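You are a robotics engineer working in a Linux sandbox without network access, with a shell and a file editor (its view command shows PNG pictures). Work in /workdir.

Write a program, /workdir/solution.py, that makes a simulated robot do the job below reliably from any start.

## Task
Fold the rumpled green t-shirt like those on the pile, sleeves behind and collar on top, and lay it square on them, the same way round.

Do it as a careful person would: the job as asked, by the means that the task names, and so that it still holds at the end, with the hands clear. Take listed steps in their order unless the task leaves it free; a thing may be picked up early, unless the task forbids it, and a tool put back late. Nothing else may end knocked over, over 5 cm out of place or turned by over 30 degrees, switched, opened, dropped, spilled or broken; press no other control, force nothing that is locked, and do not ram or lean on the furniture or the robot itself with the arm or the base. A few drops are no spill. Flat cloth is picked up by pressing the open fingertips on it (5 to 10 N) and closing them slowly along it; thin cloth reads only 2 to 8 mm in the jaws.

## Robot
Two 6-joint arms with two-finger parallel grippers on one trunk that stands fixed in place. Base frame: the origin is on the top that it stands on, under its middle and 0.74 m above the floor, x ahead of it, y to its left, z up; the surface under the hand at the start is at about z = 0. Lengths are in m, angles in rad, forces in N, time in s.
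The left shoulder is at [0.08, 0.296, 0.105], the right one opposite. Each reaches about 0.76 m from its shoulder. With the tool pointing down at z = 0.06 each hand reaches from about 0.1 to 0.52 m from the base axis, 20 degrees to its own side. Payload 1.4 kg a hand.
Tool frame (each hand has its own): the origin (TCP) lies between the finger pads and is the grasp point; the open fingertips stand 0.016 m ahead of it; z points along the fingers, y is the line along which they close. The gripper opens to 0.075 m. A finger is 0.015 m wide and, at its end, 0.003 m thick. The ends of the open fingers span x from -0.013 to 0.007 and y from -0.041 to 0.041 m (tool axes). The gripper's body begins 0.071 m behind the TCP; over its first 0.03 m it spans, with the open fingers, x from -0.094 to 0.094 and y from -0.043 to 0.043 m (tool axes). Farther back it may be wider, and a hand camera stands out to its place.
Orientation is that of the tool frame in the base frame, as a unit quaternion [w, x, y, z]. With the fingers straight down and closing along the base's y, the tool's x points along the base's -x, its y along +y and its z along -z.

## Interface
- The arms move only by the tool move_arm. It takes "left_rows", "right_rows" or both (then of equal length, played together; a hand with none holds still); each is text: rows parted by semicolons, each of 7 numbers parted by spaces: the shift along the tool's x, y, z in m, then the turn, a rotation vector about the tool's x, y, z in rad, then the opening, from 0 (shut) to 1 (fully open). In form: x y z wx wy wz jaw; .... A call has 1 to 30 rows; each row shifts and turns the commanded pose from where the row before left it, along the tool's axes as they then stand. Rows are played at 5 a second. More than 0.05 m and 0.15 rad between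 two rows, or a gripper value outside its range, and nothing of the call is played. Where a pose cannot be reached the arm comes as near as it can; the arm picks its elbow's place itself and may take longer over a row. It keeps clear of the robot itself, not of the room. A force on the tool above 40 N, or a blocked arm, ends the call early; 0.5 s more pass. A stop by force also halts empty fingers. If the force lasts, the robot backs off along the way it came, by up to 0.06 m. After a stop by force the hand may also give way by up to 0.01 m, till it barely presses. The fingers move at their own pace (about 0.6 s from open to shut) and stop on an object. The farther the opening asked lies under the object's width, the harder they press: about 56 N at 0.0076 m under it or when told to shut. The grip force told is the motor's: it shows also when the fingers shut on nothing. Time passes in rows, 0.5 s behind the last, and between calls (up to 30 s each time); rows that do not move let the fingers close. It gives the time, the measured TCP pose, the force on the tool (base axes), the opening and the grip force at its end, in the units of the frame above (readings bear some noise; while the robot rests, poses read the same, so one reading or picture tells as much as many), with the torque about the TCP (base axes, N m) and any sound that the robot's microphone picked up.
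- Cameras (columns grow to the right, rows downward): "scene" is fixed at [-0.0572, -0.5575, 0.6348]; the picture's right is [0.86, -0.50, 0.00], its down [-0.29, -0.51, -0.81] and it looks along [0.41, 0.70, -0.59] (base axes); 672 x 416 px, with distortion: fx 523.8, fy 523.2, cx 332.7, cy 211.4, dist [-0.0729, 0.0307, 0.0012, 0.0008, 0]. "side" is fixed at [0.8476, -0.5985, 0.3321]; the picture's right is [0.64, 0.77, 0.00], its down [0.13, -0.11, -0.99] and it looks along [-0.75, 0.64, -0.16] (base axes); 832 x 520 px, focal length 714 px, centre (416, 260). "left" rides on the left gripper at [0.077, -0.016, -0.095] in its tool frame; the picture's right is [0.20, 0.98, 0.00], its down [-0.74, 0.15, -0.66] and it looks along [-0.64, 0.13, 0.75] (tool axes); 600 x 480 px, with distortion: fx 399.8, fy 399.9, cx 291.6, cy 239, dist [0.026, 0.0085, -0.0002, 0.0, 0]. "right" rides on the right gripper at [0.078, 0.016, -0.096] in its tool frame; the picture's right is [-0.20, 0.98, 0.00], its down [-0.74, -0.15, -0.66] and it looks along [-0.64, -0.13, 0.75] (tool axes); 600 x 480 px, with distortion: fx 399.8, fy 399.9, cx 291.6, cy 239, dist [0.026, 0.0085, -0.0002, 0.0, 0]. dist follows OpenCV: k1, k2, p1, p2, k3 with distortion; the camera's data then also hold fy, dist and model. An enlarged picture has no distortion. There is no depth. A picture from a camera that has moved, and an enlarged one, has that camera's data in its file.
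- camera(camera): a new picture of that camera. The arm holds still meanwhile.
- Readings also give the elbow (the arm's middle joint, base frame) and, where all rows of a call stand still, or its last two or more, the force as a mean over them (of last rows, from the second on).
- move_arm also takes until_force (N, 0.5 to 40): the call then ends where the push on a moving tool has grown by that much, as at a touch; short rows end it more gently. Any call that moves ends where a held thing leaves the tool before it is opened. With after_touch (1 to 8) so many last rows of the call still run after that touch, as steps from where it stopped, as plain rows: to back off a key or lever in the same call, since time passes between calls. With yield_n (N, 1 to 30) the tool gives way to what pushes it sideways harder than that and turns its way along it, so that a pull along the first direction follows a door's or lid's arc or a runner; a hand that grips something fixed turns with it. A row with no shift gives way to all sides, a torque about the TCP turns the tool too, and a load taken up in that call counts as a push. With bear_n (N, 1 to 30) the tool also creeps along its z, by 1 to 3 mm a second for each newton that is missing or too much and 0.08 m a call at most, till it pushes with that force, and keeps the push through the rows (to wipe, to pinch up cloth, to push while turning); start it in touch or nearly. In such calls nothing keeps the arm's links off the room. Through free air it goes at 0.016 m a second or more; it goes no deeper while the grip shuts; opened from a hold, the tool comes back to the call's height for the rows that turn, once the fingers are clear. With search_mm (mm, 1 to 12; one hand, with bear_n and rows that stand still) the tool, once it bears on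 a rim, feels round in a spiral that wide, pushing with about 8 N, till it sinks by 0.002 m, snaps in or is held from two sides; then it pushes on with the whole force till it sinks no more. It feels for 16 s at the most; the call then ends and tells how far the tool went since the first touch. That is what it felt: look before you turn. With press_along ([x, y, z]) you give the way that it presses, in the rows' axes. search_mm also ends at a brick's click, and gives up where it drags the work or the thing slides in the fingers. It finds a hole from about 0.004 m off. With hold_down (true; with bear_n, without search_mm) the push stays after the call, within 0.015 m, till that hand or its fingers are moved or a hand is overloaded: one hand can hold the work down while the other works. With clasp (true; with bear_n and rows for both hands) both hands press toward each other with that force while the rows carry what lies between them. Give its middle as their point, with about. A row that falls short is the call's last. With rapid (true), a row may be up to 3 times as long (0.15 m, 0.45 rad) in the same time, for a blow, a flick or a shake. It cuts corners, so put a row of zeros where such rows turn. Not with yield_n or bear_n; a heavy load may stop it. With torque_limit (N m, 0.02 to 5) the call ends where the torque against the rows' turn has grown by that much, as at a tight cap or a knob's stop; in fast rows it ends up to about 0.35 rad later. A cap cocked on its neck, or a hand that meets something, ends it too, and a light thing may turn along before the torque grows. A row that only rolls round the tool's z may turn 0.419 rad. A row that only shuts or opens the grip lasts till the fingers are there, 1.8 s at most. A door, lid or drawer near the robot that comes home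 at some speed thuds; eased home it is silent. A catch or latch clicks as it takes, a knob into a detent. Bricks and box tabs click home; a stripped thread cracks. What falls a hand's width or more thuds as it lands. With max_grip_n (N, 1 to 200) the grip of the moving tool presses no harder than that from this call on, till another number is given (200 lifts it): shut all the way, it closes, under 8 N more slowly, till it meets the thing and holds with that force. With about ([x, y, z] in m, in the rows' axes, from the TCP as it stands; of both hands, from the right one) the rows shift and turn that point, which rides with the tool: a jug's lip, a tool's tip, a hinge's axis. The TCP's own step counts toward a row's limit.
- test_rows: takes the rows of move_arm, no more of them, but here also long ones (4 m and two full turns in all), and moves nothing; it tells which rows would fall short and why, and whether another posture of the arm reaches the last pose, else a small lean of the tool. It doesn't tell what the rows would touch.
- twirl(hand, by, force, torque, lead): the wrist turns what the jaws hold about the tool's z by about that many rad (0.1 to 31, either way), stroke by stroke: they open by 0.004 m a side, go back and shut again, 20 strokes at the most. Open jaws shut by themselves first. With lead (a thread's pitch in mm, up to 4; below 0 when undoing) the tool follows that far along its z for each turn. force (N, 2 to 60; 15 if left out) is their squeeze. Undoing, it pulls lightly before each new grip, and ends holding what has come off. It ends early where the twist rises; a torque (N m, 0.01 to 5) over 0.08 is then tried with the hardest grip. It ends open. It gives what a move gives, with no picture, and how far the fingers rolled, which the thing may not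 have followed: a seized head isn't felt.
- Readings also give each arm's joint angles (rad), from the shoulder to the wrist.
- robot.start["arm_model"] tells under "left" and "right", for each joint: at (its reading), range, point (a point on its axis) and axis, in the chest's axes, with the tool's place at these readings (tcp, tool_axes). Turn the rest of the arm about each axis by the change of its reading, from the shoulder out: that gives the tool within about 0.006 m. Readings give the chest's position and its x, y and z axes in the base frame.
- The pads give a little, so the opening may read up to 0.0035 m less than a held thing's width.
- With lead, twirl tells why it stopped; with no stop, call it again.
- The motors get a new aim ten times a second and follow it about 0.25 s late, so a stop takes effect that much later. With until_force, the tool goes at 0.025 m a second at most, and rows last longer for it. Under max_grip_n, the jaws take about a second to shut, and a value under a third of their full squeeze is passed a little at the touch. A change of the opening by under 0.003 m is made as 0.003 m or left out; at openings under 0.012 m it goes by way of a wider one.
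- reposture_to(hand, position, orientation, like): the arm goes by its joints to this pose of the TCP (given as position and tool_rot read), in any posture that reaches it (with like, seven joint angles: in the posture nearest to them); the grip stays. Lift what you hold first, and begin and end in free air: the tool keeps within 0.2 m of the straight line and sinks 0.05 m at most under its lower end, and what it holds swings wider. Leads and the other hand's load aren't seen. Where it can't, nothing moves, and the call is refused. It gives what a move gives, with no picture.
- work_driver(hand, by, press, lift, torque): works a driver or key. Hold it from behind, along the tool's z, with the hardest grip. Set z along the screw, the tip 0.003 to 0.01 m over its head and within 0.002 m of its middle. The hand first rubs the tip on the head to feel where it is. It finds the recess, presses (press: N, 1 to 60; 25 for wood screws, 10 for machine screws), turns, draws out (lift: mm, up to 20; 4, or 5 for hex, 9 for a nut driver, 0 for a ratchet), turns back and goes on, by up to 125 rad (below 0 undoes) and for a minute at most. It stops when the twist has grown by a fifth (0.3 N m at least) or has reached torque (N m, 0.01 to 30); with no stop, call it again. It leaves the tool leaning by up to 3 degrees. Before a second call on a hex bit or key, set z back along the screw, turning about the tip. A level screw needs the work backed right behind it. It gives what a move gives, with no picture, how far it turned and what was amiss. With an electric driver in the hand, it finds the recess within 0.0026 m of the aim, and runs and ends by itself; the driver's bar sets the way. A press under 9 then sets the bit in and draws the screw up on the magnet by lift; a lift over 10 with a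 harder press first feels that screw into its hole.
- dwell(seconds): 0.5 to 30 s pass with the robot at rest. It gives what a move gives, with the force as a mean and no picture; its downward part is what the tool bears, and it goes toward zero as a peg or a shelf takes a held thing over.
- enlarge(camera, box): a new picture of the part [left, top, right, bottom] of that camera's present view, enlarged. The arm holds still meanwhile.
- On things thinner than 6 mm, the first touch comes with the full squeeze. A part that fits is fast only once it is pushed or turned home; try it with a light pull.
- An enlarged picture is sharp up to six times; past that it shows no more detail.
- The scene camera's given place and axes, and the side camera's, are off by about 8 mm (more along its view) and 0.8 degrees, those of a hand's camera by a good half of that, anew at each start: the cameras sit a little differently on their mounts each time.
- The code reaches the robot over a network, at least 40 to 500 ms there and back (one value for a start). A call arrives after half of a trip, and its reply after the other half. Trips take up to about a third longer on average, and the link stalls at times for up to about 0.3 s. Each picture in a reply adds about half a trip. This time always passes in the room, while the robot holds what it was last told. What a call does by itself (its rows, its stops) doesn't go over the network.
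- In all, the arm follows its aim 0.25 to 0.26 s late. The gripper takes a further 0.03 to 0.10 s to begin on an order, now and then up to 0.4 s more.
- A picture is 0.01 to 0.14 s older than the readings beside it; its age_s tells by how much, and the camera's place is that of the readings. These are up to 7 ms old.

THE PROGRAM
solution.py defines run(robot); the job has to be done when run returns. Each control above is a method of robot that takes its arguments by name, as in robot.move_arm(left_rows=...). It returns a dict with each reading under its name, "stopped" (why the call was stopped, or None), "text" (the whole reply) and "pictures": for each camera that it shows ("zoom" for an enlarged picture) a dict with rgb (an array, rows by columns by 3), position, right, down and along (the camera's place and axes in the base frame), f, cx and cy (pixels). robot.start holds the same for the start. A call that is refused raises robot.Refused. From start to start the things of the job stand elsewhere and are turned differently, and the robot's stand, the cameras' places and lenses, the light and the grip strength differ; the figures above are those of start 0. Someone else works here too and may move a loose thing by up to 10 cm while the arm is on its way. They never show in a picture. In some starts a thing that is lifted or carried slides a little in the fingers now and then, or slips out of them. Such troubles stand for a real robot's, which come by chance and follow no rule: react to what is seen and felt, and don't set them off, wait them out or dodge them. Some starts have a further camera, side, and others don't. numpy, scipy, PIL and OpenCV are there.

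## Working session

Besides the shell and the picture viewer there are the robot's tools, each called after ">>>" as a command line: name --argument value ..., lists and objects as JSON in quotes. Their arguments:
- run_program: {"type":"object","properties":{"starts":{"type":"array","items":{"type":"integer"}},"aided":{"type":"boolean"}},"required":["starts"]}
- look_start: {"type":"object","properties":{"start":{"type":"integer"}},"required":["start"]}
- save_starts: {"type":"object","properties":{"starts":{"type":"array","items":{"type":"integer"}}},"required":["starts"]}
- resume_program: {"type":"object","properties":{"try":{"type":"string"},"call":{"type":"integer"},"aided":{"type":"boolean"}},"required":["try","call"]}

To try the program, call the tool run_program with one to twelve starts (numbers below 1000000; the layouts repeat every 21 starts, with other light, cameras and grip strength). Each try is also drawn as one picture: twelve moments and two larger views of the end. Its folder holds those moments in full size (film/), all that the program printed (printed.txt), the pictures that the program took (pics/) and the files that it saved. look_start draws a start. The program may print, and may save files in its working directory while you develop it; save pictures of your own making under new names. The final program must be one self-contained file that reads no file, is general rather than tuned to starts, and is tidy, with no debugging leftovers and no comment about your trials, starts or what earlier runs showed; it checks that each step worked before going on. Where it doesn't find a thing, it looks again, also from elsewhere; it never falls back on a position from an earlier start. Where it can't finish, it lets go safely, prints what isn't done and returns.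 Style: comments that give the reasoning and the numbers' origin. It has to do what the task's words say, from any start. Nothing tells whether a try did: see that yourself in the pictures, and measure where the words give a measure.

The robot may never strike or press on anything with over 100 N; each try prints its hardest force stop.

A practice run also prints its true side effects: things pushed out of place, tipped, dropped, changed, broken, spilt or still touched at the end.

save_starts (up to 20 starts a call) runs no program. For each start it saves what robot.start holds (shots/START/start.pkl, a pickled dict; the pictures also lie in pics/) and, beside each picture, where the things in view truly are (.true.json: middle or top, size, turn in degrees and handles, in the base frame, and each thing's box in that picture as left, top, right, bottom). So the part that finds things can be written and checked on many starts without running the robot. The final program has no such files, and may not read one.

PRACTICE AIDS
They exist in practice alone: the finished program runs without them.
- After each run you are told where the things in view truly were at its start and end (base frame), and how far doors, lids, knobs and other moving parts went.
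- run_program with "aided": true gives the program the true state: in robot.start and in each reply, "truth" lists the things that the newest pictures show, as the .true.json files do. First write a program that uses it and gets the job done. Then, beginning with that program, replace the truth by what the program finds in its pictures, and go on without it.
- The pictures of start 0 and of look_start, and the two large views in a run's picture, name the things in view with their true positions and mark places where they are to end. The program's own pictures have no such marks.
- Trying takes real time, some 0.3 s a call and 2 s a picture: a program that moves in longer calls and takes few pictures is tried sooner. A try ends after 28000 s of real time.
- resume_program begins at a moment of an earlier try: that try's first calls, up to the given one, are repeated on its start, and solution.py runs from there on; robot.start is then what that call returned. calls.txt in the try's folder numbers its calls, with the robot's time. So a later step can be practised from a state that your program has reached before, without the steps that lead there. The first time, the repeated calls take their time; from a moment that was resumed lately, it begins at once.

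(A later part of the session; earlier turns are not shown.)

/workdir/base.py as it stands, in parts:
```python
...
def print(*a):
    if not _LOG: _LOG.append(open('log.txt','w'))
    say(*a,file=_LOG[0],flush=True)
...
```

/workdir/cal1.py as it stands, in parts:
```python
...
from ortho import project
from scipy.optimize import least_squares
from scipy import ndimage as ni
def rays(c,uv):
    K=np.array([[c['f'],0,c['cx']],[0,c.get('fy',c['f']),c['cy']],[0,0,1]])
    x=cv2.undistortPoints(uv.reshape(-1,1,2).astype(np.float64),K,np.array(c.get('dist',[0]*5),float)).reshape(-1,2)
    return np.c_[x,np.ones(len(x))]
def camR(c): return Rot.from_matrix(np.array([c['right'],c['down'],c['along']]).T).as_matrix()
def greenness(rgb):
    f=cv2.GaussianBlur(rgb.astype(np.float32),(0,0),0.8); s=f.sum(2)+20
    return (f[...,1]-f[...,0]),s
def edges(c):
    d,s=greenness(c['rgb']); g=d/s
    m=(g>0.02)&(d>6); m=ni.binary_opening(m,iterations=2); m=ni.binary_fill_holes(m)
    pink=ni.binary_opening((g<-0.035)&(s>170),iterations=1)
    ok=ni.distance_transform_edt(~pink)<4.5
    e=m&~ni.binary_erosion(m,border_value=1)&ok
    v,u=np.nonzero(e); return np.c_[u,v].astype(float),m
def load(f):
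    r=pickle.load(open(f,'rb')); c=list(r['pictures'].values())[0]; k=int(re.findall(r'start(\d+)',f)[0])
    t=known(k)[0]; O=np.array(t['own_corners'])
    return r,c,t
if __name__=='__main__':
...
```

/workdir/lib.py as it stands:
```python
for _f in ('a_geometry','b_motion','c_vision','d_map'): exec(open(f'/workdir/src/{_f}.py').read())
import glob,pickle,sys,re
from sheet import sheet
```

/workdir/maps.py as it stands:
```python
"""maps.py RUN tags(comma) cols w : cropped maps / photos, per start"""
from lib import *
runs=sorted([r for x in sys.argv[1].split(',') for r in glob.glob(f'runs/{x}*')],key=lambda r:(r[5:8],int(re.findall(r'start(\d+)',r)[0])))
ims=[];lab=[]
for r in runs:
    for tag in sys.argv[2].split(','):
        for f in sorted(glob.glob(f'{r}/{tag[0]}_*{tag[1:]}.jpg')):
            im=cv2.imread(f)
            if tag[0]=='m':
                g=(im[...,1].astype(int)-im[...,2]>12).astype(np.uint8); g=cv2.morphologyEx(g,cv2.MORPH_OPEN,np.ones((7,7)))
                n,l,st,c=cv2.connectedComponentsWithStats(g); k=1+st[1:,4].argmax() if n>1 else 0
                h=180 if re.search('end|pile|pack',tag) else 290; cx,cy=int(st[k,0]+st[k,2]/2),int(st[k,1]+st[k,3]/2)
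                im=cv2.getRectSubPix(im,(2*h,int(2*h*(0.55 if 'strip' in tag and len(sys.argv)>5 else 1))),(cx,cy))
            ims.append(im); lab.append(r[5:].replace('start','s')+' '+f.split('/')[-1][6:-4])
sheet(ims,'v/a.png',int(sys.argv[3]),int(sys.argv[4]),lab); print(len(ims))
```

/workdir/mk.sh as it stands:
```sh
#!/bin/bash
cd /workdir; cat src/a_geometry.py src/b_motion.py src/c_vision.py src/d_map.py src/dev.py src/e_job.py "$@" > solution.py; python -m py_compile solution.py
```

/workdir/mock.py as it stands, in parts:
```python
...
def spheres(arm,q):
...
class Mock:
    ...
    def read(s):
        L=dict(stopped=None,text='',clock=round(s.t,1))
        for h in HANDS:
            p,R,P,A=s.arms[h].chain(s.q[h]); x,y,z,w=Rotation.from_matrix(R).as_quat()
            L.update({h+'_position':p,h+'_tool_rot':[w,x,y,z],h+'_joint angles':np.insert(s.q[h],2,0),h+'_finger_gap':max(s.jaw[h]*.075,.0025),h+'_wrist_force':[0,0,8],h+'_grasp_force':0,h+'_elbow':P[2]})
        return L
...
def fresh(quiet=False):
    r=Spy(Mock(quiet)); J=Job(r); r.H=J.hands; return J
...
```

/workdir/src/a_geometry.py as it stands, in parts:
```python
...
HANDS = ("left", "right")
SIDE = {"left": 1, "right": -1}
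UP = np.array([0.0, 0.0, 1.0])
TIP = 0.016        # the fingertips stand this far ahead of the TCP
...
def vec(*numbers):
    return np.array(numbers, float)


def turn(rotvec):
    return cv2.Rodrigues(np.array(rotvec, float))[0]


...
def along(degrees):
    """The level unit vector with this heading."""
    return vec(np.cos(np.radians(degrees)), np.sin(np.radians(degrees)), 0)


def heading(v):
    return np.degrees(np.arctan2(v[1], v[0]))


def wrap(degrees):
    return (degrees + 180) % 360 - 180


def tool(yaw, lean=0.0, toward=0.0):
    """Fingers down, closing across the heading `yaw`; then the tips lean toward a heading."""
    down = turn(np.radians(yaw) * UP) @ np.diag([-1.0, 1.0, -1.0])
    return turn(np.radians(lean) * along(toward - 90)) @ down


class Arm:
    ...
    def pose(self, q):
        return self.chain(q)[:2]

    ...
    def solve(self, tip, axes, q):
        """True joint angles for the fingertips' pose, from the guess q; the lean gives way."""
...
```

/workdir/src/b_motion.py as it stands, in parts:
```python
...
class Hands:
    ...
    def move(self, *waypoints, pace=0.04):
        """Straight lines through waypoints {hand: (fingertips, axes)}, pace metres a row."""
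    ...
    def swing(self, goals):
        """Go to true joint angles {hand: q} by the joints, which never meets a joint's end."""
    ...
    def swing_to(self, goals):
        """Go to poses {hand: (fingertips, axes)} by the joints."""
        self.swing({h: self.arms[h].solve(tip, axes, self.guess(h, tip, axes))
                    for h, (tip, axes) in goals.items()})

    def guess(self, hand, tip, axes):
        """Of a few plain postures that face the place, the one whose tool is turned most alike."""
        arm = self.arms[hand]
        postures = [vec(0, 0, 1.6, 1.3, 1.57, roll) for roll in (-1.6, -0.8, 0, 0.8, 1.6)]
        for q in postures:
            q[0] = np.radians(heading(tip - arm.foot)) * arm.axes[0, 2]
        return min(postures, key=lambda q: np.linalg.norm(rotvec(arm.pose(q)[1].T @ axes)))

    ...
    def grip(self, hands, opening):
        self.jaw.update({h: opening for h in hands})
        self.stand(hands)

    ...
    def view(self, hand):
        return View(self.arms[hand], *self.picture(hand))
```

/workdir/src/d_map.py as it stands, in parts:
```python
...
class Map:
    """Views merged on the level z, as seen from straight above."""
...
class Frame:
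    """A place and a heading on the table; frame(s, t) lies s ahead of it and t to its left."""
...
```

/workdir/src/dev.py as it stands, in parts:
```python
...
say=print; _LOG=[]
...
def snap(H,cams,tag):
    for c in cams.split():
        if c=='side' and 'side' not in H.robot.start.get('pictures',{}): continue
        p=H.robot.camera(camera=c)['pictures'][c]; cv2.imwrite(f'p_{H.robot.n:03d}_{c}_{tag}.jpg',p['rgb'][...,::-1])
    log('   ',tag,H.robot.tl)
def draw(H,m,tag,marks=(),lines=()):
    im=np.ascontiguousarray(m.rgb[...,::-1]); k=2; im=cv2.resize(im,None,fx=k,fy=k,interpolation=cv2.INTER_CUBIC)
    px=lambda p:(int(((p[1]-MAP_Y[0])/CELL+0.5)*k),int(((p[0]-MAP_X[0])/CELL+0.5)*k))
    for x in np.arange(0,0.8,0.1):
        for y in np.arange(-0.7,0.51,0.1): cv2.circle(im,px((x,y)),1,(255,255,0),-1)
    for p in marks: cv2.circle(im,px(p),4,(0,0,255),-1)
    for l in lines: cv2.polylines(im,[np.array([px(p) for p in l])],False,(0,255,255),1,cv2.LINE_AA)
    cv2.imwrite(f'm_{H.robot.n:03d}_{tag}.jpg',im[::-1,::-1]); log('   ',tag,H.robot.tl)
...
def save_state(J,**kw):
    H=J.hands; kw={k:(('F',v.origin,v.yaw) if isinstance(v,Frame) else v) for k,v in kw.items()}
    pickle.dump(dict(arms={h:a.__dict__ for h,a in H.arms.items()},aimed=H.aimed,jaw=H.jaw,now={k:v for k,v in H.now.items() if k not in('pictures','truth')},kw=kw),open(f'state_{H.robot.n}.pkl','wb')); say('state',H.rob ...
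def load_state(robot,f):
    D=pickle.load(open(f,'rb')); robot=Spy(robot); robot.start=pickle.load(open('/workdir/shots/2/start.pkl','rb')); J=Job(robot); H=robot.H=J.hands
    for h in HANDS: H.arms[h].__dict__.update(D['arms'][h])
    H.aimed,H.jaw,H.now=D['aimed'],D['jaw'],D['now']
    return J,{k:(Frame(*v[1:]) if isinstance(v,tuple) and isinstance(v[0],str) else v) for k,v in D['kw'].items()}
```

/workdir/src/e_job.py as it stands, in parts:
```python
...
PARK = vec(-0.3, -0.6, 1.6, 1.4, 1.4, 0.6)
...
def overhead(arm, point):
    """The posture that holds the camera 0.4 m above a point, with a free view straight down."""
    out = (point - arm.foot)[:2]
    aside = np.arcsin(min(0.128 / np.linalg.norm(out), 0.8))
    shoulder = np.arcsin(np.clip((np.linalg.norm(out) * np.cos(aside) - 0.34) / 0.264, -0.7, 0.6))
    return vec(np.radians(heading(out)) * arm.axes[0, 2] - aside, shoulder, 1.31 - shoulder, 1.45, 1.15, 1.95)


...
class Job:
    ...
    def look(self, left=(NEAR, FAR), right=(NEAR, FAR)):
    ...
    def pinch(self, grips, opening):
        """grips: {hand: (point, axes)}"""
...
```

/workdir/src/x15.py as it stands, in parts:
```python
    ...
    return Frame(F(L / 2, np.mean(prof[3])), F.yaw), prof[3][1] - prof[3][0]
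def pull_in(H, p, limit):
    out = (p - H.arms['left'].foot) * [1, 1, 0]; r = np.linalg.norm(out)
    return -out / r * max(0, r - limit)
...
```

```bash
cd /workdir && cat >> src/dev.py <<'E'
def resume_state(robot):
    """find the saved state that fits robot.start (a hand picture or readings) and the variant for it"""
    best=None
    for f in glob.glob('/workdir/runs/*/state_*.pkl'):
        n=pickle.load(open(f,'rb'))['now']
        if 'left_position' in robot.start: d=sum(np.abs(np.array(n[h+'_position'])-robot.start[h+'_position']).sum() for h in HANDS)
        else:
            h,p=next(iter(robot.start['pictures'].items())); w,x,y,z=n[h+'_tool_rot']
            d=np.linalg.norm(np.array(n[h+'_position'])+Rotation.from_quat([x,y,z,w]).apply([.0775,-.016*SIDE[h],-.0955])-p['position'])
        if best is None or d<best[0]: best=(d,f)
    J,kw=load_state(robot,best[1]); key=best[1].split('/')[3]
    V=json.load(open('/workdir/variants.json')); v={**V.get('all',{}),**V.get(key,{})}
    say(key,round(best[0],4),v)
    return J,kw,v
E
python - <<'E'
s=open('/workdir/src/x15.py').read()
s=s[:s.index('def pull_in')]
open('/workdir/src/f_steps.py','w').write(s)
E
cat > src/x16.py <<'E'
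def low_fold(J, S, width, h=0.1, w=0.03, L=0.222, inset=0.016, extra=0.02, pace=0.025, stretch=0.002):
    H = J.hands; hw = width / 2 - inset
    G = {k: S(-L, SIDE[k] * hw) for k in HANDS}
    skew = {'left': -20, 'right': 30}; lean = {'left': 35, 'right': 0}
    def ax(k, a): return tool(a - 90 + skew[k], lean[k], a - 90 + skew[k])
    grips = {k: (G[k], ax(k, S.yaw)) for k in HANDS}
    H.swing_to({'left': (G['left'] + 0.08 * UP + 0.04 * along(S.yaw + 90), grips['left'][1]), 'right': (G['right'] + 0.08 * UP, grips['right'][1])})
    g = J.pinch(grips, w)
    hw += stretch
    def W(x, z): return {k: (S(-L - x, SIDE[k] * hw, z), ax(k, S.yaw)) for k in HANDS}
    D = 2 * L - h + extra - w
    H.move(W(0, h), pace=pace); snap(H, 'scene side left right', 'up')
    H.move(W(D - h * 0.7, h), pace=pace); snap(H, 'scene side', 'mid')
    H.move(W(D, 0.025), pace=pace)
    H.grip(HANDS, 0.25)
    H.move({k: (H.pose(k)[0] - 0.004 * along(S.yaw) + 0.04 * UP, H.pose(k)[1]) for k in HANDS}, {k: (H.pose(k)[0] + 0.015 * along(S.yaw) + 0.1 * UP, H.pose(k)[1]) for k in HANDS}, pace=0.025)
    p, R = H.pose('left'); H.move({'left': (p + 0.2 * along(85) + 0.08 * UP, R)})
    return g, Frame(S(-L - D + 0.1), S.yaw)
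def inspect(J, P, tag='end', z=0.02):
    H = J.hands; H.jaw['right'] = 1.0; vs = []
    out = along(heading(P.origin - H.arms['right'].foot))
    for d in (0.05 * out + 0.05 * np.cross(UP, out), 0.05 * out - 0.05 * np.cross(UP, out)):
        H.swing({'right': overhead(H.arms['right'], P.origin + d), 'left': PARK}); vs.append(H.view('right'))
    if vs[0]:
        cv2.imwrite(f'p_{H.robot.n:03d}_raw{tag}.jpg', vs[0].rgb[..., ::-1])
        draw(H, Map(vs, z), tag, [], [[P(a * .1145, b * .0945) for a, b in ((1, 1), (1, -1), (-1, -1), (-1, 1), (1, 1))]])
def run(robot):
    J, kw, v = resume_state(robot); H = J.hands
    try:
        g, P = low_fold(J, kw['S'], kw['width'], **v)
        inspect(J, P); snap(H, 'scene', 'end'); say(g, H.robot.tl)
    except Trouble as e: say('TROUBLE', e)
E
./mk.sh src/f_steps.py src/x16.py; echo '{"015_start9":{"h":0.07},"015_start17":{"h":0.13},"015_start3":{"h":0.17}}' > variants.json
```

```text
(no output)
```

>>> resume_program --try "015_start9" --call 81 --aided true

```text
start 9: the program ran to its end; ended at 203 s after 15 calls; force stops 0; side effects: promo tee is still touched; picture: runs/016_start9/film.png
truly, at the start (base frame, m): green t-shirt middle [0.221, -0.092, 0.009], its own corners (two of the hem, then the upper outer ends) [[0.087, 0.056, 0.002], [0.09, -0.184, 0.002], [0.199, -0.3, 0.002], [0.354, 0.102, 0.003]], the middle of its top edge [0.378, -0.162, 0.002], 64% lying open; folded green t-shirt middle [0.198, -0.517, 0.031], turned -89.0 degrees; folded green t-shirt middle [0.209, -0.524, 0.01], turned -91.0 degrees
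truly, at the end (base frame, m): green t-shirt middle [0.338, -0.117, 0.019], its own corners (two of the hem, then the upper outer ends) [[0.23, -0.183, 0.002], [0.321, -0.265, 0.002], [0.349, -0.076, 0.001], [0.371, -0.055, 0.006]], the middle of its top edge [0.378, 0.03, 0.002], 40% lying open; folded green t-shirt middle [0.198, -0.517, 0.031], turned -89.0 degrees; folded green t-shirt middle [0.209, -0.524, 0.01], turned -91.0 degrees
015_start9 0.0016 {'h': 0.07}
TROUBLE a pose was out of reach
```

>>> resume_program --try "015_start17" --call 79 --aided true

```text
start 17: the program ran to its end; ended at 205 s after 15 calls; force stops 0; side effects: promo tee is still touched; picture: runs/017_start17/film.png
truly, at the start (base frame, m): green t-shirt middle [0.279, -0.172, 0.009], its own corners (two of the hem, then the upper outer ends) [[0.107, -0.072, 0.002], [0.182, -0.3, 0.002], [0.322, -0.377, 0.002], [0.347, 0.054, 0.003]], the middle of its top edge [0.45, -0.191, 0.002], 64% lying open; folded green t-shirt middle [0.198, -0.517, 0.031], turned -89.0 degrees
truly, at the end (base frame, m): green t-shirt middle [0.351, -0.055, 0.041], its own corners (two of the hem, then the upper outer ends) [[0.26, -0.12, 0.002], [0.361, -0.163, 0.002], [0.37, -0.043, 0.001], [0.374, -0.019, 0.012]], the middle of its top edge [0.386, 0.067, 0.005], 30% lying open
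015_start17 0.0007 {'h': 0.13}
TROUBLE a pose was out of reach
```

```bash
cd /workdir; ls -lt --time-style=full-iso runs | head -4
```

```text
total 288
drwxr-xr-x 4 agent agent 4096 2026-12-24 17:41:57.103087348 +0000 017_start17
drwxr-xr-x 4 agent agent 4096 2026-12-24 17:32:32.795063546 +0000 016_start9
drwxr-xr-x 4 agent agent 4096 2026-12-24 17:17:56.251026575 +0000 015_start2
```

```bash
cd /workdir && tail -n 8 runs/016_start9/log.txt | cut -c1-330; tail -n 5 runs/017_start17/log.txt | cut -c1-330; tail -n 4 runs/015_start9/log.txt | cut -c1-330; tail -n 3 runs/015_start17/log.txt | cut -c1-330; python maps.py 016,017 pup,pmid 4 480
```

```text
[7] 8s t=189.8 n=4 {'bear_n': 8}  | r [444  27   8] F[4 4 4] g30.0/0
[8] 7s t=191.4 n=4 {'bear_n': 8}  | r [444  27   8] F[4 4 6] g30.0/0
   pinch miss {'left': array([ 9., -9.,  9.]), 'right': array([ 0., -1.,  8.])}
[9] 27s t=197.1 n=1   | l [288  32   8] F[0 0 5] g3.4/10 | r [446  27   8] F[0 0 4] g3.4/14
[10] 9s t=198.6 n=3   | l [267  56  50] F[ 2 -2 -1] g3.4/10 | r [443  27  50] F[ 4  3 -1] g3.4/14
    up c [[286, 232, 14], [209, -122, 2], [421, -170, 10], [463, 218, 10]] own [[256, -128, 2], [376, -165, 2], [362, 128, 1], [384, 149, 6]] neck [389, 233, 2] open 0.54 top 0.056
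[15] 14s t=202.6 n=14   | l [ 254 -148   69] F[ 0  7 -1] g3.4/10 | r [ 429 -174   66] F[ 0  0 -1] g3.4/14
     >> left hand out of reach, approached as far as the arm can: row 9 (row 9: the arm would meet the other arm; short by 0.007 m and 0.0 rad)
[9] 39s t=199.3 n=1   | l [295  31  10] F[0 2 6] g3.9/13 | r [434  33  10] F[4 3 6] g3.9/12
[10] 10s t=201.1 n=5   | l [272  54 105] F[ 0  3 -3] g3.9/12 | r [428  30 103] F[-4 -2 -4] g3.9/12
    up c [[294, 200, 14], [230, -106, 2], [428, -142, 13], [467, 182, 6]] own [[264, -112, 2], [367, -132, 2], [372, 83, 1], [390, 104, 6]] neck [400, 193, 4] open 0.43 top 0.108
[15] 10s t=205.0 n=9   | l [268 -58 123] F[ 1  3 -2] g3.9/12 | r [423 -80 126] F[2 3 0] g3.9/12
     >> left hand out of reach, approached as far as the arm can: row 5 (row 5: the arm would meet the other arm; short by 0.01 m and 0.0 rad)
    laid c [[333, -319, 6], [182, -368, 47], [225, -589, 48], [376, -616, 23]] own [[332, -369, 30], [334, -560, 2], [328, -562, 13], [328, -390, 15]] neck [386, -471, 2] open 0.36 top 0.069
[99] 11s t=214.9 n=1   | l [ 192 -387   68] F[-1  1  1] g18.5/0
[100] 6s t=216.0 n=4   | l [ 189 -386   66] F[0 1 0] g18.5/0
     >> left hand out of reach, approached as far as the arm can: row 1 (row 1: the arm would meet the other arm; short by 0.008 m and 0.017 rad)
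    over c [[426, -340, 82], [362, -370, 48], [355, -569, 50], [466, -594, 89]] own [[388, -403, 45], [382, -571, 38], [405, -519, 66], [391, -409, 77]] neck [423, -479, 55] open 0.14 top 0.262
[94] 23s t=214.6 n=17   | l [ 205 -390   79] F[ 2 -4  0] g3.9/12 | r [ 212 -540   59] F[ 3 -1  1] g3.5/11
     >> left hand out of reach, approached as far as the arm can: row 17 (row 17: the arm would meet the other arm; short by 0.014 m and 0.035 rad)
8
```

```bash
cd /workdir && cat > t16.py <<'E'
exec(open('/workdir/mock.py').read())
J=fresh(); H=J.hands; H.swing({h:PARK for h in HANDS}); H.view=lambda h:None
D=pickle.load(open('/workdir/runs/015_start9/state_81.pkl','rb'))['kw']; S=Frame(*D['S'][1:])
J.look(); low_fold(J,S,D['width'],h=0.07)
print()
def clr(ql,qr):
    (a,na),(b,nb)=[spheres(H.arms[h],q) for h,q in zip(HANDS,(ql,qr))]
    D=np.linalg.norm(a[:,None,:3]-b[None,:,:3],axis=2)-a[:,3:]-b[:,3]; o=np.argsort(D.ravel())[:40]; seen={}
    for k in o:
        i,j=np.unravel_index(k,D.shape); seen.setdefault(na[i]+'/'+nb[j],round(D[i,j],3))
    return seen
for l,r in (((.254,-.148,.069),(.429,-.174,.066)),((.268,-.058,.123),(.423,-.08,.126)),((.288,.032,.008),(.446,.027,.008))):
    q=[]
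    for h,p,ax in (('left',vec(*l),tool(-25,35,-25)),('right',vec(*r),tool(25))): q.append(H.arms[h].solve(p,ax,H.guess(h,p,ax)))
    print(np.round(q,2),clr(*q))
E
python t16.py
```

```text
1 {'l': [243, 302, 309], 'r': [243, -301, 309]} ['w45 -0.015 lw2']
14 {'l': [239, -266, 81], 'r': [419, -287, 86]} ['arms -0.026 w2/upper']
15 {'l': [235, -313, 35], 'r': [415, -336, 41]} ['arms -0.028 w2/upper', 'table 0.010 lbody']
16 {'l': [235, -313, 35], 'r': [415, -336, 41]} ['arms -0.026 w2/upper', 'table 0.010 lbody']
17 {'l': [236, -297, 135], 'r': [415, -320, 141]} ['arms -0.030 w2/upper']
18 {'l': [253, -98, 215]} ['arms 0.003 w2/elbow']

[[ 1.27  0.54  1.35  0.81  2.01  0.73]
 [ 0.34  0.66  1.12  1.36  1.57 -0.1 ]] {'w2/elbow': np.float64(0.004), 'w2/upper': np.float64(0.017), 'w2/fore': np.float64(0.032), 'body/cam': np.float64(0.054), 'body/elbow': np.float64(0.063), 'body/upper': np.float64(0.063), 'w1/elbow': np.float64(0.063), 'body/body': np.float64(0.064), 'body/fore': np.float64(0.081), 'motor/upper': np.float64(0.085), 'w2/cam': np.float64(0.087), 'w1/upper': np.float64(0.088)}
[[1.15 0.2  1.61 0.84 1.96 0.62]
 [0.53 0.62 0.93 1.39 1.57 0.1 ]] {'body/cam': np.float64(0.027), 'body/body': np.float64(0.04), 'w2/fore': np.float64(0.05), 'w2/elbow': np.float64(0.053), 'w2/cam': np.float64(0.069), 'finger/body': np.float64(0.072), 'body/motor': np.float64(0.076), 'body/fore': np.float64(0.078), 'body/elbow': np.float64(0.082), 'motor/body': np.float64(0.09), 'w2/upper': np.float64(0.091), 'motor/cam': np.float64(0.091), 'finger/cam': np.float64(0.092), 'w2/motor': np.float64(0.093)}
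[[0.96 0.05 2.27 0.28 1.86 0.45]
 [0.68 0.96 0.8  1.15 1.57 0.24]] {'body/cam': np.float64(0.021), 'body/body': np.float64(0.042), 'finger/body': np.float64(0.067), 'w2/cam': np.float64(0.069), 'body/motor': np.float64(0.074), 'w2/fore': np.float64(0.078), 'finger/cam': np.float64(0.082), 'motor/cam': np.float64(0.084), 'motor/body': np.float64(0.087), 'w2/motor': np.float64(0.09), 'w2/elbow': np.float64(0.094), 'w2/body': np.float64(0.096), 'body/w2': np.float64(0.102)}
```

View /workdir/v/a.png

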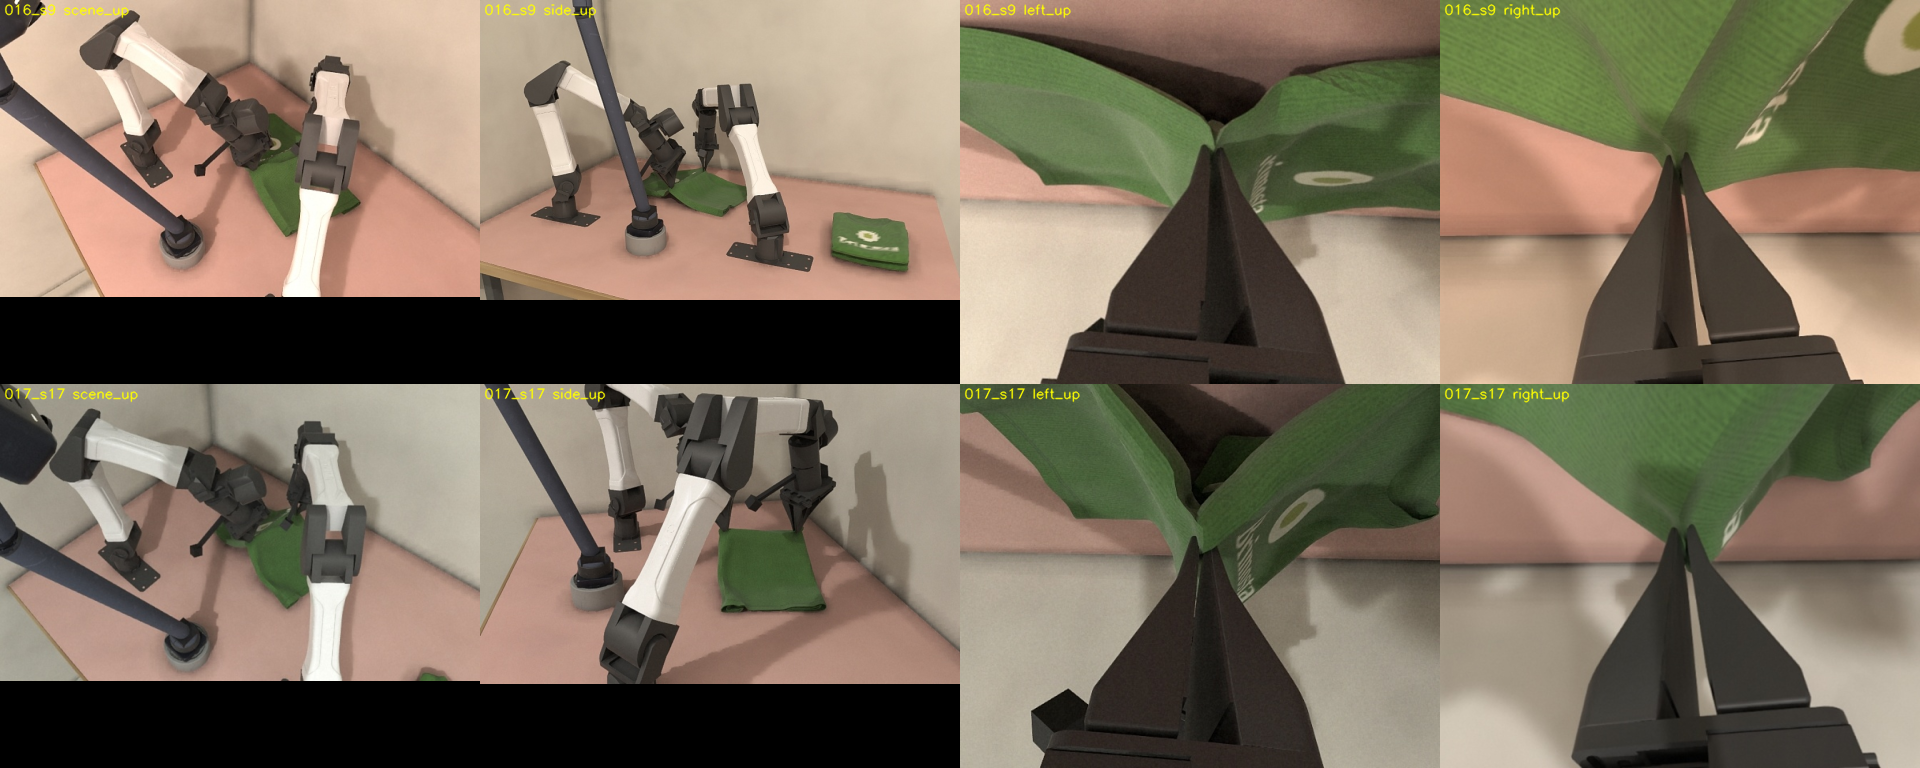

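```bash
cd /workdir && python - <<'E'
s=open('/workdir/src/x16.py').read()
a=s.index('def low_fold'); b=s.index('def inspect')
s='''def low_fold(J, S, width, h=0.1, w=0.03, L=0.222, inset=0.016, extra=0.02, pace=0.025, stretch=0.002):
    H = J.hands; hw = width / 2 - inset
    def W(x, z, more=stretch):
        f = min(1, x / 0.2)
        return {'left': (S(-L - x, -hw - more, z), tool(S.yaw - 120, 20 * f, -50)), 'right': (S(-L - x, hw + more, z), tool(S.yaw - 65 - 20 * f, 30 * (1 - f), S.yaw - 65))}
    grips = W(0, 0, 0)
    H.swing_to({'right': (grips['right'][0] + 0.08 * UP + 0.04 * along(S.yaw + 90), grips['right'][1]), 'left': (grips['left'][0] + 0.08 * UP, grips['left'][1])})
    g = J.pinch(grips, w)
    H.move({k: (H.pose(k)[0] + 0.03 * UP, grips[k][1]) for k in HANDS})
    D = 2 * L - h + extra - w
    H.move(W(0, h), pace=pace)
    H.move(W(D - h * 0.7, h), pace=pace); snap(H, 'scene side', 'mid')
    H.move(W(D, 0.025), pace=pace)
    H.grip(HANDS, 0.25)
    H.move({k: (H.pose(k)[0] - 0.004 * along(S.yaw) + 0.04 * UP, H.pose(k)[1]) for k in HANDS}, {k: (H.pose(k)[0] + 0.015 * along(S.yaw) + 0.1 * UP, H.pose(k)[1]) for k in HANDS}, pace=0.025)
    p, R = H.pose('left'); H.move({'left': (p + 0.2 * along(100) + 0.08 * UP, R)})
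    return g, Frame(S(-L - D + 0.1), S.yaw)
'''+s[b:]
s=s.replace("say(g, H.robot.tl)","say(g, H.robot.tl); save_state(J, P=P, pile=kw['pile'])")
open('/workdir/src/x16.py','w').write(s)
E
./mk.sh src/f_steps.py src/x16.py; cat > t16.py <<'E'
exec(open('/workdir/mock.py').read())
J=fresh(); H=J.hands; H.swing({h:PARK for h in HANDS}); H.view=lambda h:None
D=pickle.load(open('/workdir/runs/015_start9/state_81.pkl','rb'))['kw']; S=Frame(*D['S'][1:])
for h in (0.07,0.13):
    J.look(); g,P=low_fold(J,S,D['width'],h=h); inspect(J,P); print(H.robot.r.worst['arms'])
E
python t16.py
```

```text
1 {'l': [243, 302, 309], 'r': [243, -301, 309]} ['w45 -0.015 lw2']
6 {'l': [442, 29, 96], 'r': [230, 43, 94]} ['arms 0.018 elbow/w2']
7 {'l': [443, 28, 32], 'r': [270, 39, 30]} ['arms 0.015 elbow/w2']
8 {'l': [443, 28, 20]} ['arms 0.016 elbow/w2']
9 {'l': [443, 28, 20]} ['arms 0.016 elbow/w2']
10 {'r': [270, 39, 18]} ['arms 0.021 elbow/w2']
11 {'r': [270, 39, 18]} ['arms 0.021 elbow/w2']
12 {'l': [443, 28, 20], 'r': [270, 39, 18]} ['arms 0.021 elbow/w2']
13 {'l': [443, 29, 50], 'r': [270, 39, 48]} ['arms 0.016 elbow/w2']
14 {'l': [444, 29, 86], 'r': [268, 39, 84]} ['arms 0.018 elbow/w2']
15 {'l': [411, -276, 79], 'r': [248, -272, 86]} ['arms -0.002 w2/w2']
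16 {'l': [407, -323, 32], 'r': [244, -321, 41]} ['arms 0.009 w2/w2', 'table -0.028 lcam', 'self 0.010 r']
17 {'l': [407, -323, 32], 'r': [244, -321, 41]} ['arms 0.015 body/body', 'table -0.028 lcam', 'self 0.010 r']
18 {'l': [408, -308, 131], 'r': [245, -305, 141]} ['arms 0.016 body/body', 'table -0.011 lcam', 'self 0.012 r']
(np.float64(-0.0017623545072183583), 'w2/w2')
26 {'l': [442, 29, 96], 'r': [230, 43, 94]} ['arms 0.018 elbow/w2']
27 {'l': [443, 28, 32], 'r': [270, 39, 30]} ['arms 0.015 elbow/w2']
28 {'l': [443, 28, 20]} ['arms 0.016 elbow/w2']
29 {'l': [443, 28, 20]} ['arms 0.016 elbow/w2']
30 {'r': [270, 39, 18]} ['arms 0.021 elbow/w2']
31 {'r': [270, 39, 18]} ['arms 0.021 elbow/w2']
32 {'l': [443, 28, 20], 'r': [270, 39, 18]} ['arms 0.021 elbow/w2']
33 {'l': [443, 29, 50], 'r': [270, 39, 48]} ['arms 0.016 elbow/w2']
34 {'l': [442, 30, 145], 'r': [268, 39, 144]} ['arms 0.017 fore/w2']
35 {'l': [421, -176, 141], 'r': [257, -170, 146]} ['arms -0.018 w2/w2']
36 {'l': [413, -266, 35], 'r': [249, -261, 41]} ['arms -0.015 w2/w2', 'table 0.006 lbody', 'self 0.020 r']
37 {'l': [413, -266, 35], 'r': [249, -261, 41]} ['arms -0.004 w2/w2', 'table 0.006 lbody', 'self 0.020 r']
38 {'l': [413, -250, 134], 'r': [250, -246, 141]} ['arms -0.002 w2/w2']
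39 {'l': [379, -53, 214]} ['arms 0.021 body/body']
(np.float64(-0.018085927343460352), 'w2/w2')
```

```bash
cd /workdir && python - <<'E'
s=open('opt.py').read()
s=s[:s.index('def post')]+'''
from scipy.optimize import least_squares
def describe(h,q):
    p,R=H.arms[h].pose(q); z=R[:,2]; lean=np.degrees(np.arccos(-z[2])); to=heading(z)
    D=turn(-np.radians(lean)*along(to-90))@R
    return p+TIP*z,heading(-D[:,0]),lean,to
def best(pl,pr,yl,yr,maxlean=60,maxskew=45,walls=(),x0=None,want=0.07,tilt=90):
    def f(x):
        r=[]
        for h,q,p,y in (('left',x[:6],pl,yl),('right',x[6:],pr,yr)):
            tip,yaw,lean,to=describe(h,q); sk=wrap(yaw-y); R=H.arms[h].pose(q)[1]
            r+=[*(20*(tip-p)),sk*2e-4,lean*2e-4,max(0,abs(sk)-maxskew)*.02,max(0,lean-maxlean)*.02,max(0,np.degrees(np.arcsin(abs(R[2,1])))-tilt)*.02]
        D,T,Sf,W,_=clr((x[:6],x[6:]),walls); al=np.r_[D.min(0),D.min(1),T,Sf,W]
        return np.r_[r,np.maximum(0,want-al)**2*30]
    lo=np.r_[H.arms['left'].low,H.arms['right'].low]; hi=np.r_[H.arms['left'].high,H.arms['right'].high]
    st=[np.concatenate([H.arms[h].solve(p,tool(y),H.guess(h,p,tool(y))) for h,p,y in (('left',pl,yl),('right',pr,yr))])]+([x0] if x0 is not None else [])
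    x=min((least_squares(f,np.clip(s,lo+1e-3,hi-1e-3),bounds=(lo,hi),max_nfev=60) for s in st),key=lambda r:r.cost).x
    D,T,Sf,W,nm=clr((x[:6],x[6:]),walls)
    def d(h,q,p): tip,yaw,lean,to=describe(h,q); return f"yaw {yaw:4.0f} lean {lean:2.0f} to {to:4.0f} e{np.linalg.norm(tip-p)*1e3:.0f}"
    return x,f"L {d('left',x[:6],pl)} | R {d('right',x[6:],pr)} | arms {D.min():.3f} {nm} table {T.min()-.03:.3f} self {min(Sf)-.02:.3f} {np.round(np.array(W)-.02,3) if W else ''}"
'''
open('opt.py','w').write(s)
E
sed -i 's/ml,x0=x)/ml,x0=x,tilt=8 if ml==30 else 90)/' t17.py; time python t17.py; python -c "
exec(open('/workdir/mock.py').read()); a=fresh().hands.arms['left']; print(a.low,a.high)"
```

```text
far left 0 0
   0.03 L yaw  -48 lean 20 to  -71 e0 | R yaw   -4 lean 30 to   12 e0 | arms 0.064 body/body table 0.033 self 0.182 
   -0.12 L yaw  -20 lean 39 to  -77 e0 | R yaw  -16 lean 25 to   49 e0 | arms 0.066 body/body table 0.097 self 0.115 
   -0.28 L yaw   -6 lean 53 to  -78 e0 | R yaw  -35 lean 19 to   95 e0 | arms 0.064 body/body table 0.033 self 0.043 
far left -180 0
   0.03 L yaw -144 lean 24 to -138 e0 | R yaw    6 lean 30 to   22 e0 | arms 0.064 body/body table 0.033 self 0.197 
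   -0.12 L yaw -164 lean 28 to  -96 e0 | R yaw   -1 lean 38 to   10 e0 | arms 0.065 body/body table 0.096 self 0.091 
   -0.28 L yaw  178 lean 55 to  -92 e0 | R yaw  -31 lean 15 to  101 e0 | arms 0.064 body/body table 0.046 self 0.044 
far left 0 180
   0.03 L yaw  -49 lean 19 to  -73 e0 | R yaw  173 lean 30 to    9 e0 | arms 0.064 body/body table 0.034 self 0.178 
   -0.12 L yaw  -19 lean 39 to  -77 e0 | R yaw  164 lean 25 to   46 e0 | arms 0.065 body/body table 0.097 self 0.113 
   -0.28 L yaw   -5 lean 58 to  -86 e0 | R yaw  133 lean  7 to    4 e0 | arms 0.065 cam/body table 0.032 self 0.043 
far right 0 0
   0.03 L yaw   -9 lean 30 to  -25 e0 | R yaw   41 lean 29 to   58 e0 | arms 0.059 body/body table 0.033 self 0.148 
   -0.12 L yaw    9 lean 33 to  -36 e0 | R yaw   15 lean 32 to  100 e0 | arms 0.064 body/body table 0.100 self 0.076 
   -0.28 L yaw    7 lean 49 to  -95 e0 | R yaw   11 lean 28 to   92 e0 | arms 0.065 body/upper table 0.045 self 0.121 
far right -180 0
   0.03 L yaw -161 lean 30 to    2 e0 | R yaw  -44 lean 30 to  121 e0 | arms 0.062 body/body table 0.033 self 0.180 
   -0.12 L yaw -180 lean 40 to  -28 e0 | R yaw    5 lean 28 to   99 e0 | arms 0.064 body/body table 0.100 self 0.079 
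   -0.28 L yaw -171 lean 49 to  -99 e0 | R yaw   10 lean 28 to   97 e0 | arms 0.065 body/upper table 0.041 self 0.113 
far right 0 180
   0.03 L yaw  -10 lean 30 to  -13 e0 | R yaw  151 lean 24 to  133 e0 | arms 0.064 body/body table 0.034 self 0.156 
   -0.12 L yaw   -7 lean 47 to  -32 e0 | R yaw  142 lean 10 to  105 e0 | arms 0.065 body/body table 0.106 self 0.197 
   -0.28 L yaw  -11 lean 59 to  -72 e0 | R yaw  131 lean 22 to -139 e0 | arms 0.048 body/base table 0.012 self 0.184 
[-2.52309 -1.47589  0.62    -1.47589  0.09491 -1.99949] [2.95942 1.99949 2.99433 1.47589 3.04669 1.99949]
real	0m22.174s
user	0m21.683s
sys	0m0.109s
```

```bash
cd /workdir && python - <<'E'
s=open('/workdir/src/x16.py').read()
a=s.index('    def W(x'); b=s.index('    g = J.pinch')
s=s[:a]+'''    def W(x, z, more=stretch):
        f = lambda *v: np.interp(x, [0, 0.15, 0.31], v)
        return {'left': (S(-L - x, hw + more, z), tool(f(-15, 5, 5), f(30, 33, 45), f(-25, -36, -90))), 'right': (S(-L - x, -hw - more, z), tool(f(25, 15, 11), f(22, 32, 28), f(50, 100, 92)))}
    grips = W(0, 0, 0)
    H.swing_to({'left': (grips['left'][0] + 0.08 * UP + 0.04 * along(S.yaw + 90), grips['left'][1]), 'right': (grips['right'][0] + 0.08 * UP, grips['right'][1])})
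'''+s[b:]
s=s.replace("H.move(W(D - h * 0.7, h), pace=pace)","H.move(W((D - h * 0.7) / 2, h), W(D - h * 0.7, h), pace=pace)")
open('/workdir/src/x16.py','w').write(s)
E
./mk.sh src/f_steps.py src/x16.py; python t16.py
```

```text
1 {'l': [243, 302, 309], 'r': [243, -301, 309]} ['w45 -0.015 lw2']
16 {'l': [244, -309, 36], 'r': [415, -343, 39]} ['arms 0.027 body/upper']
17 {'l': [244, -309, 36], 'r': [415, -343, 39]} ['arms 0.027 body/upper']
18 {'l': [245, -293, 135], 'r': [414, -328, 139]} ['arms 0.014 body/upper']
(np.float64(0.01367149781057439), 'body/upper')
(np.float64(0.01367149781057439), 'body/upper')
```

>>> resume_program --try "015_start17" --call 79 --aided true

```text
start 17: the program ran to its end; ended at 218 s after 22 calls; force stops 0; side effects: none; picture: runs/018_start17/film.png
truly, at the start (base frame, m): green t-shirt middle [0.279, -0.172, 0.009], its own corners (two of the hem, then the upper outer ends) [[0.107, -0.072, 0.002], [0.182, -0.3, 0.002], [0.322, -0.377, 0.002], [0.347, 0.054, 0.003]], the middle of its top edge [0.45, -0.191, 0.002], 64% lying open; folded green t-shirt middle [0.198, -0.517, 0.031], turned -89.0 degrees
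truly, at the end (base frame, m): green t-shirt middle [0.329, -0.202, 0.015], its own corners (two of the hem, then the upper outer ends) [[0.263, -0.219, 0.001], [0.366, -0.245, 0.001], [0.38, -0.152, 0.001], [0.332, -0.154, 0.007]], the middle of its top edge [0.344, -0.077, 0.003], 33% lying open; folded green t-shirt middle [0.198, -0.517, 0.031], turned -89.0 degrees
015_start17 0.001 {'h': 0.13}
{'left': 0.0035, 'right': 0.0035} c [[229, -91, 16], [224, -282, 16], [409, -281, 34], [451, -95, 4]] own [[263, -219, 1], [366, -245, 1], [380, -152, 1], [332, -154, 7]] neck [344, -77, 3] open 0.33 top 0.045
state 22
```

>>> resume_program --try "015_start9" --call 81 --aided true

```text
start 9: the program ran to its end; ended at 215 s after 22 calls; force stops 0; side effects: none; picture: runs/019_start9/film.png
truly, at the start (base frame, m): green t-shirt middle [0.221, -0.092, 0.009], its own corners (two of the hem, then the upper outer ends) [[0.087, 0.056, 0.002], [0.09, -0.184, 0.002], [0.199, -0.3, 0.002], [0.354, 0.102, 0.003]], the middle of its top edge [0.378, -0.162, 0.002], 64% lying open; folded green t-shirt middle [0.198, -0.517, 0.031], turned -89.0 degrees; folded green t-shirt middle [0.209, -0.524, 0.01], turned -91.0 degrees
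truly, at the end (base frame, m): green t-shirt middle [0.326, -0.268, 0.013], its own corners (two of the hem, then the upper outer ends) [[0.25, -0.344, 0.002], [0.356, -0.384, 0.002], [0.332, -0.228, 0.001], [0.347, -0.208, 0.007]], the middle of its top edge [0.349, -0.123, 0.002], 34% lying open; folded green t-shirt middle [0.198, -0.517, 0.031], turned -89.0 degrees; folded green t-shirt middle [0.209, -0.524, 0.01], turned -91.0 degrees
015_start9 0.0016 {'h': 0.07}
{'left': 0.0043, 'right': 0.0031} c [[244, -132, 13], [205, -337, 2], [403, -393, 13], [426, -134, 10]] own [[250, -344, 2], [356, -384, 2], [332, -228, 1], [347, -208, 7]] neck [349, -123, 2] open 0.34 top 0.046
state 22
```

```bash
cd /workdir; python maps.py 018,019 pmid,prawend,mend 4 480
```

```text
8
```

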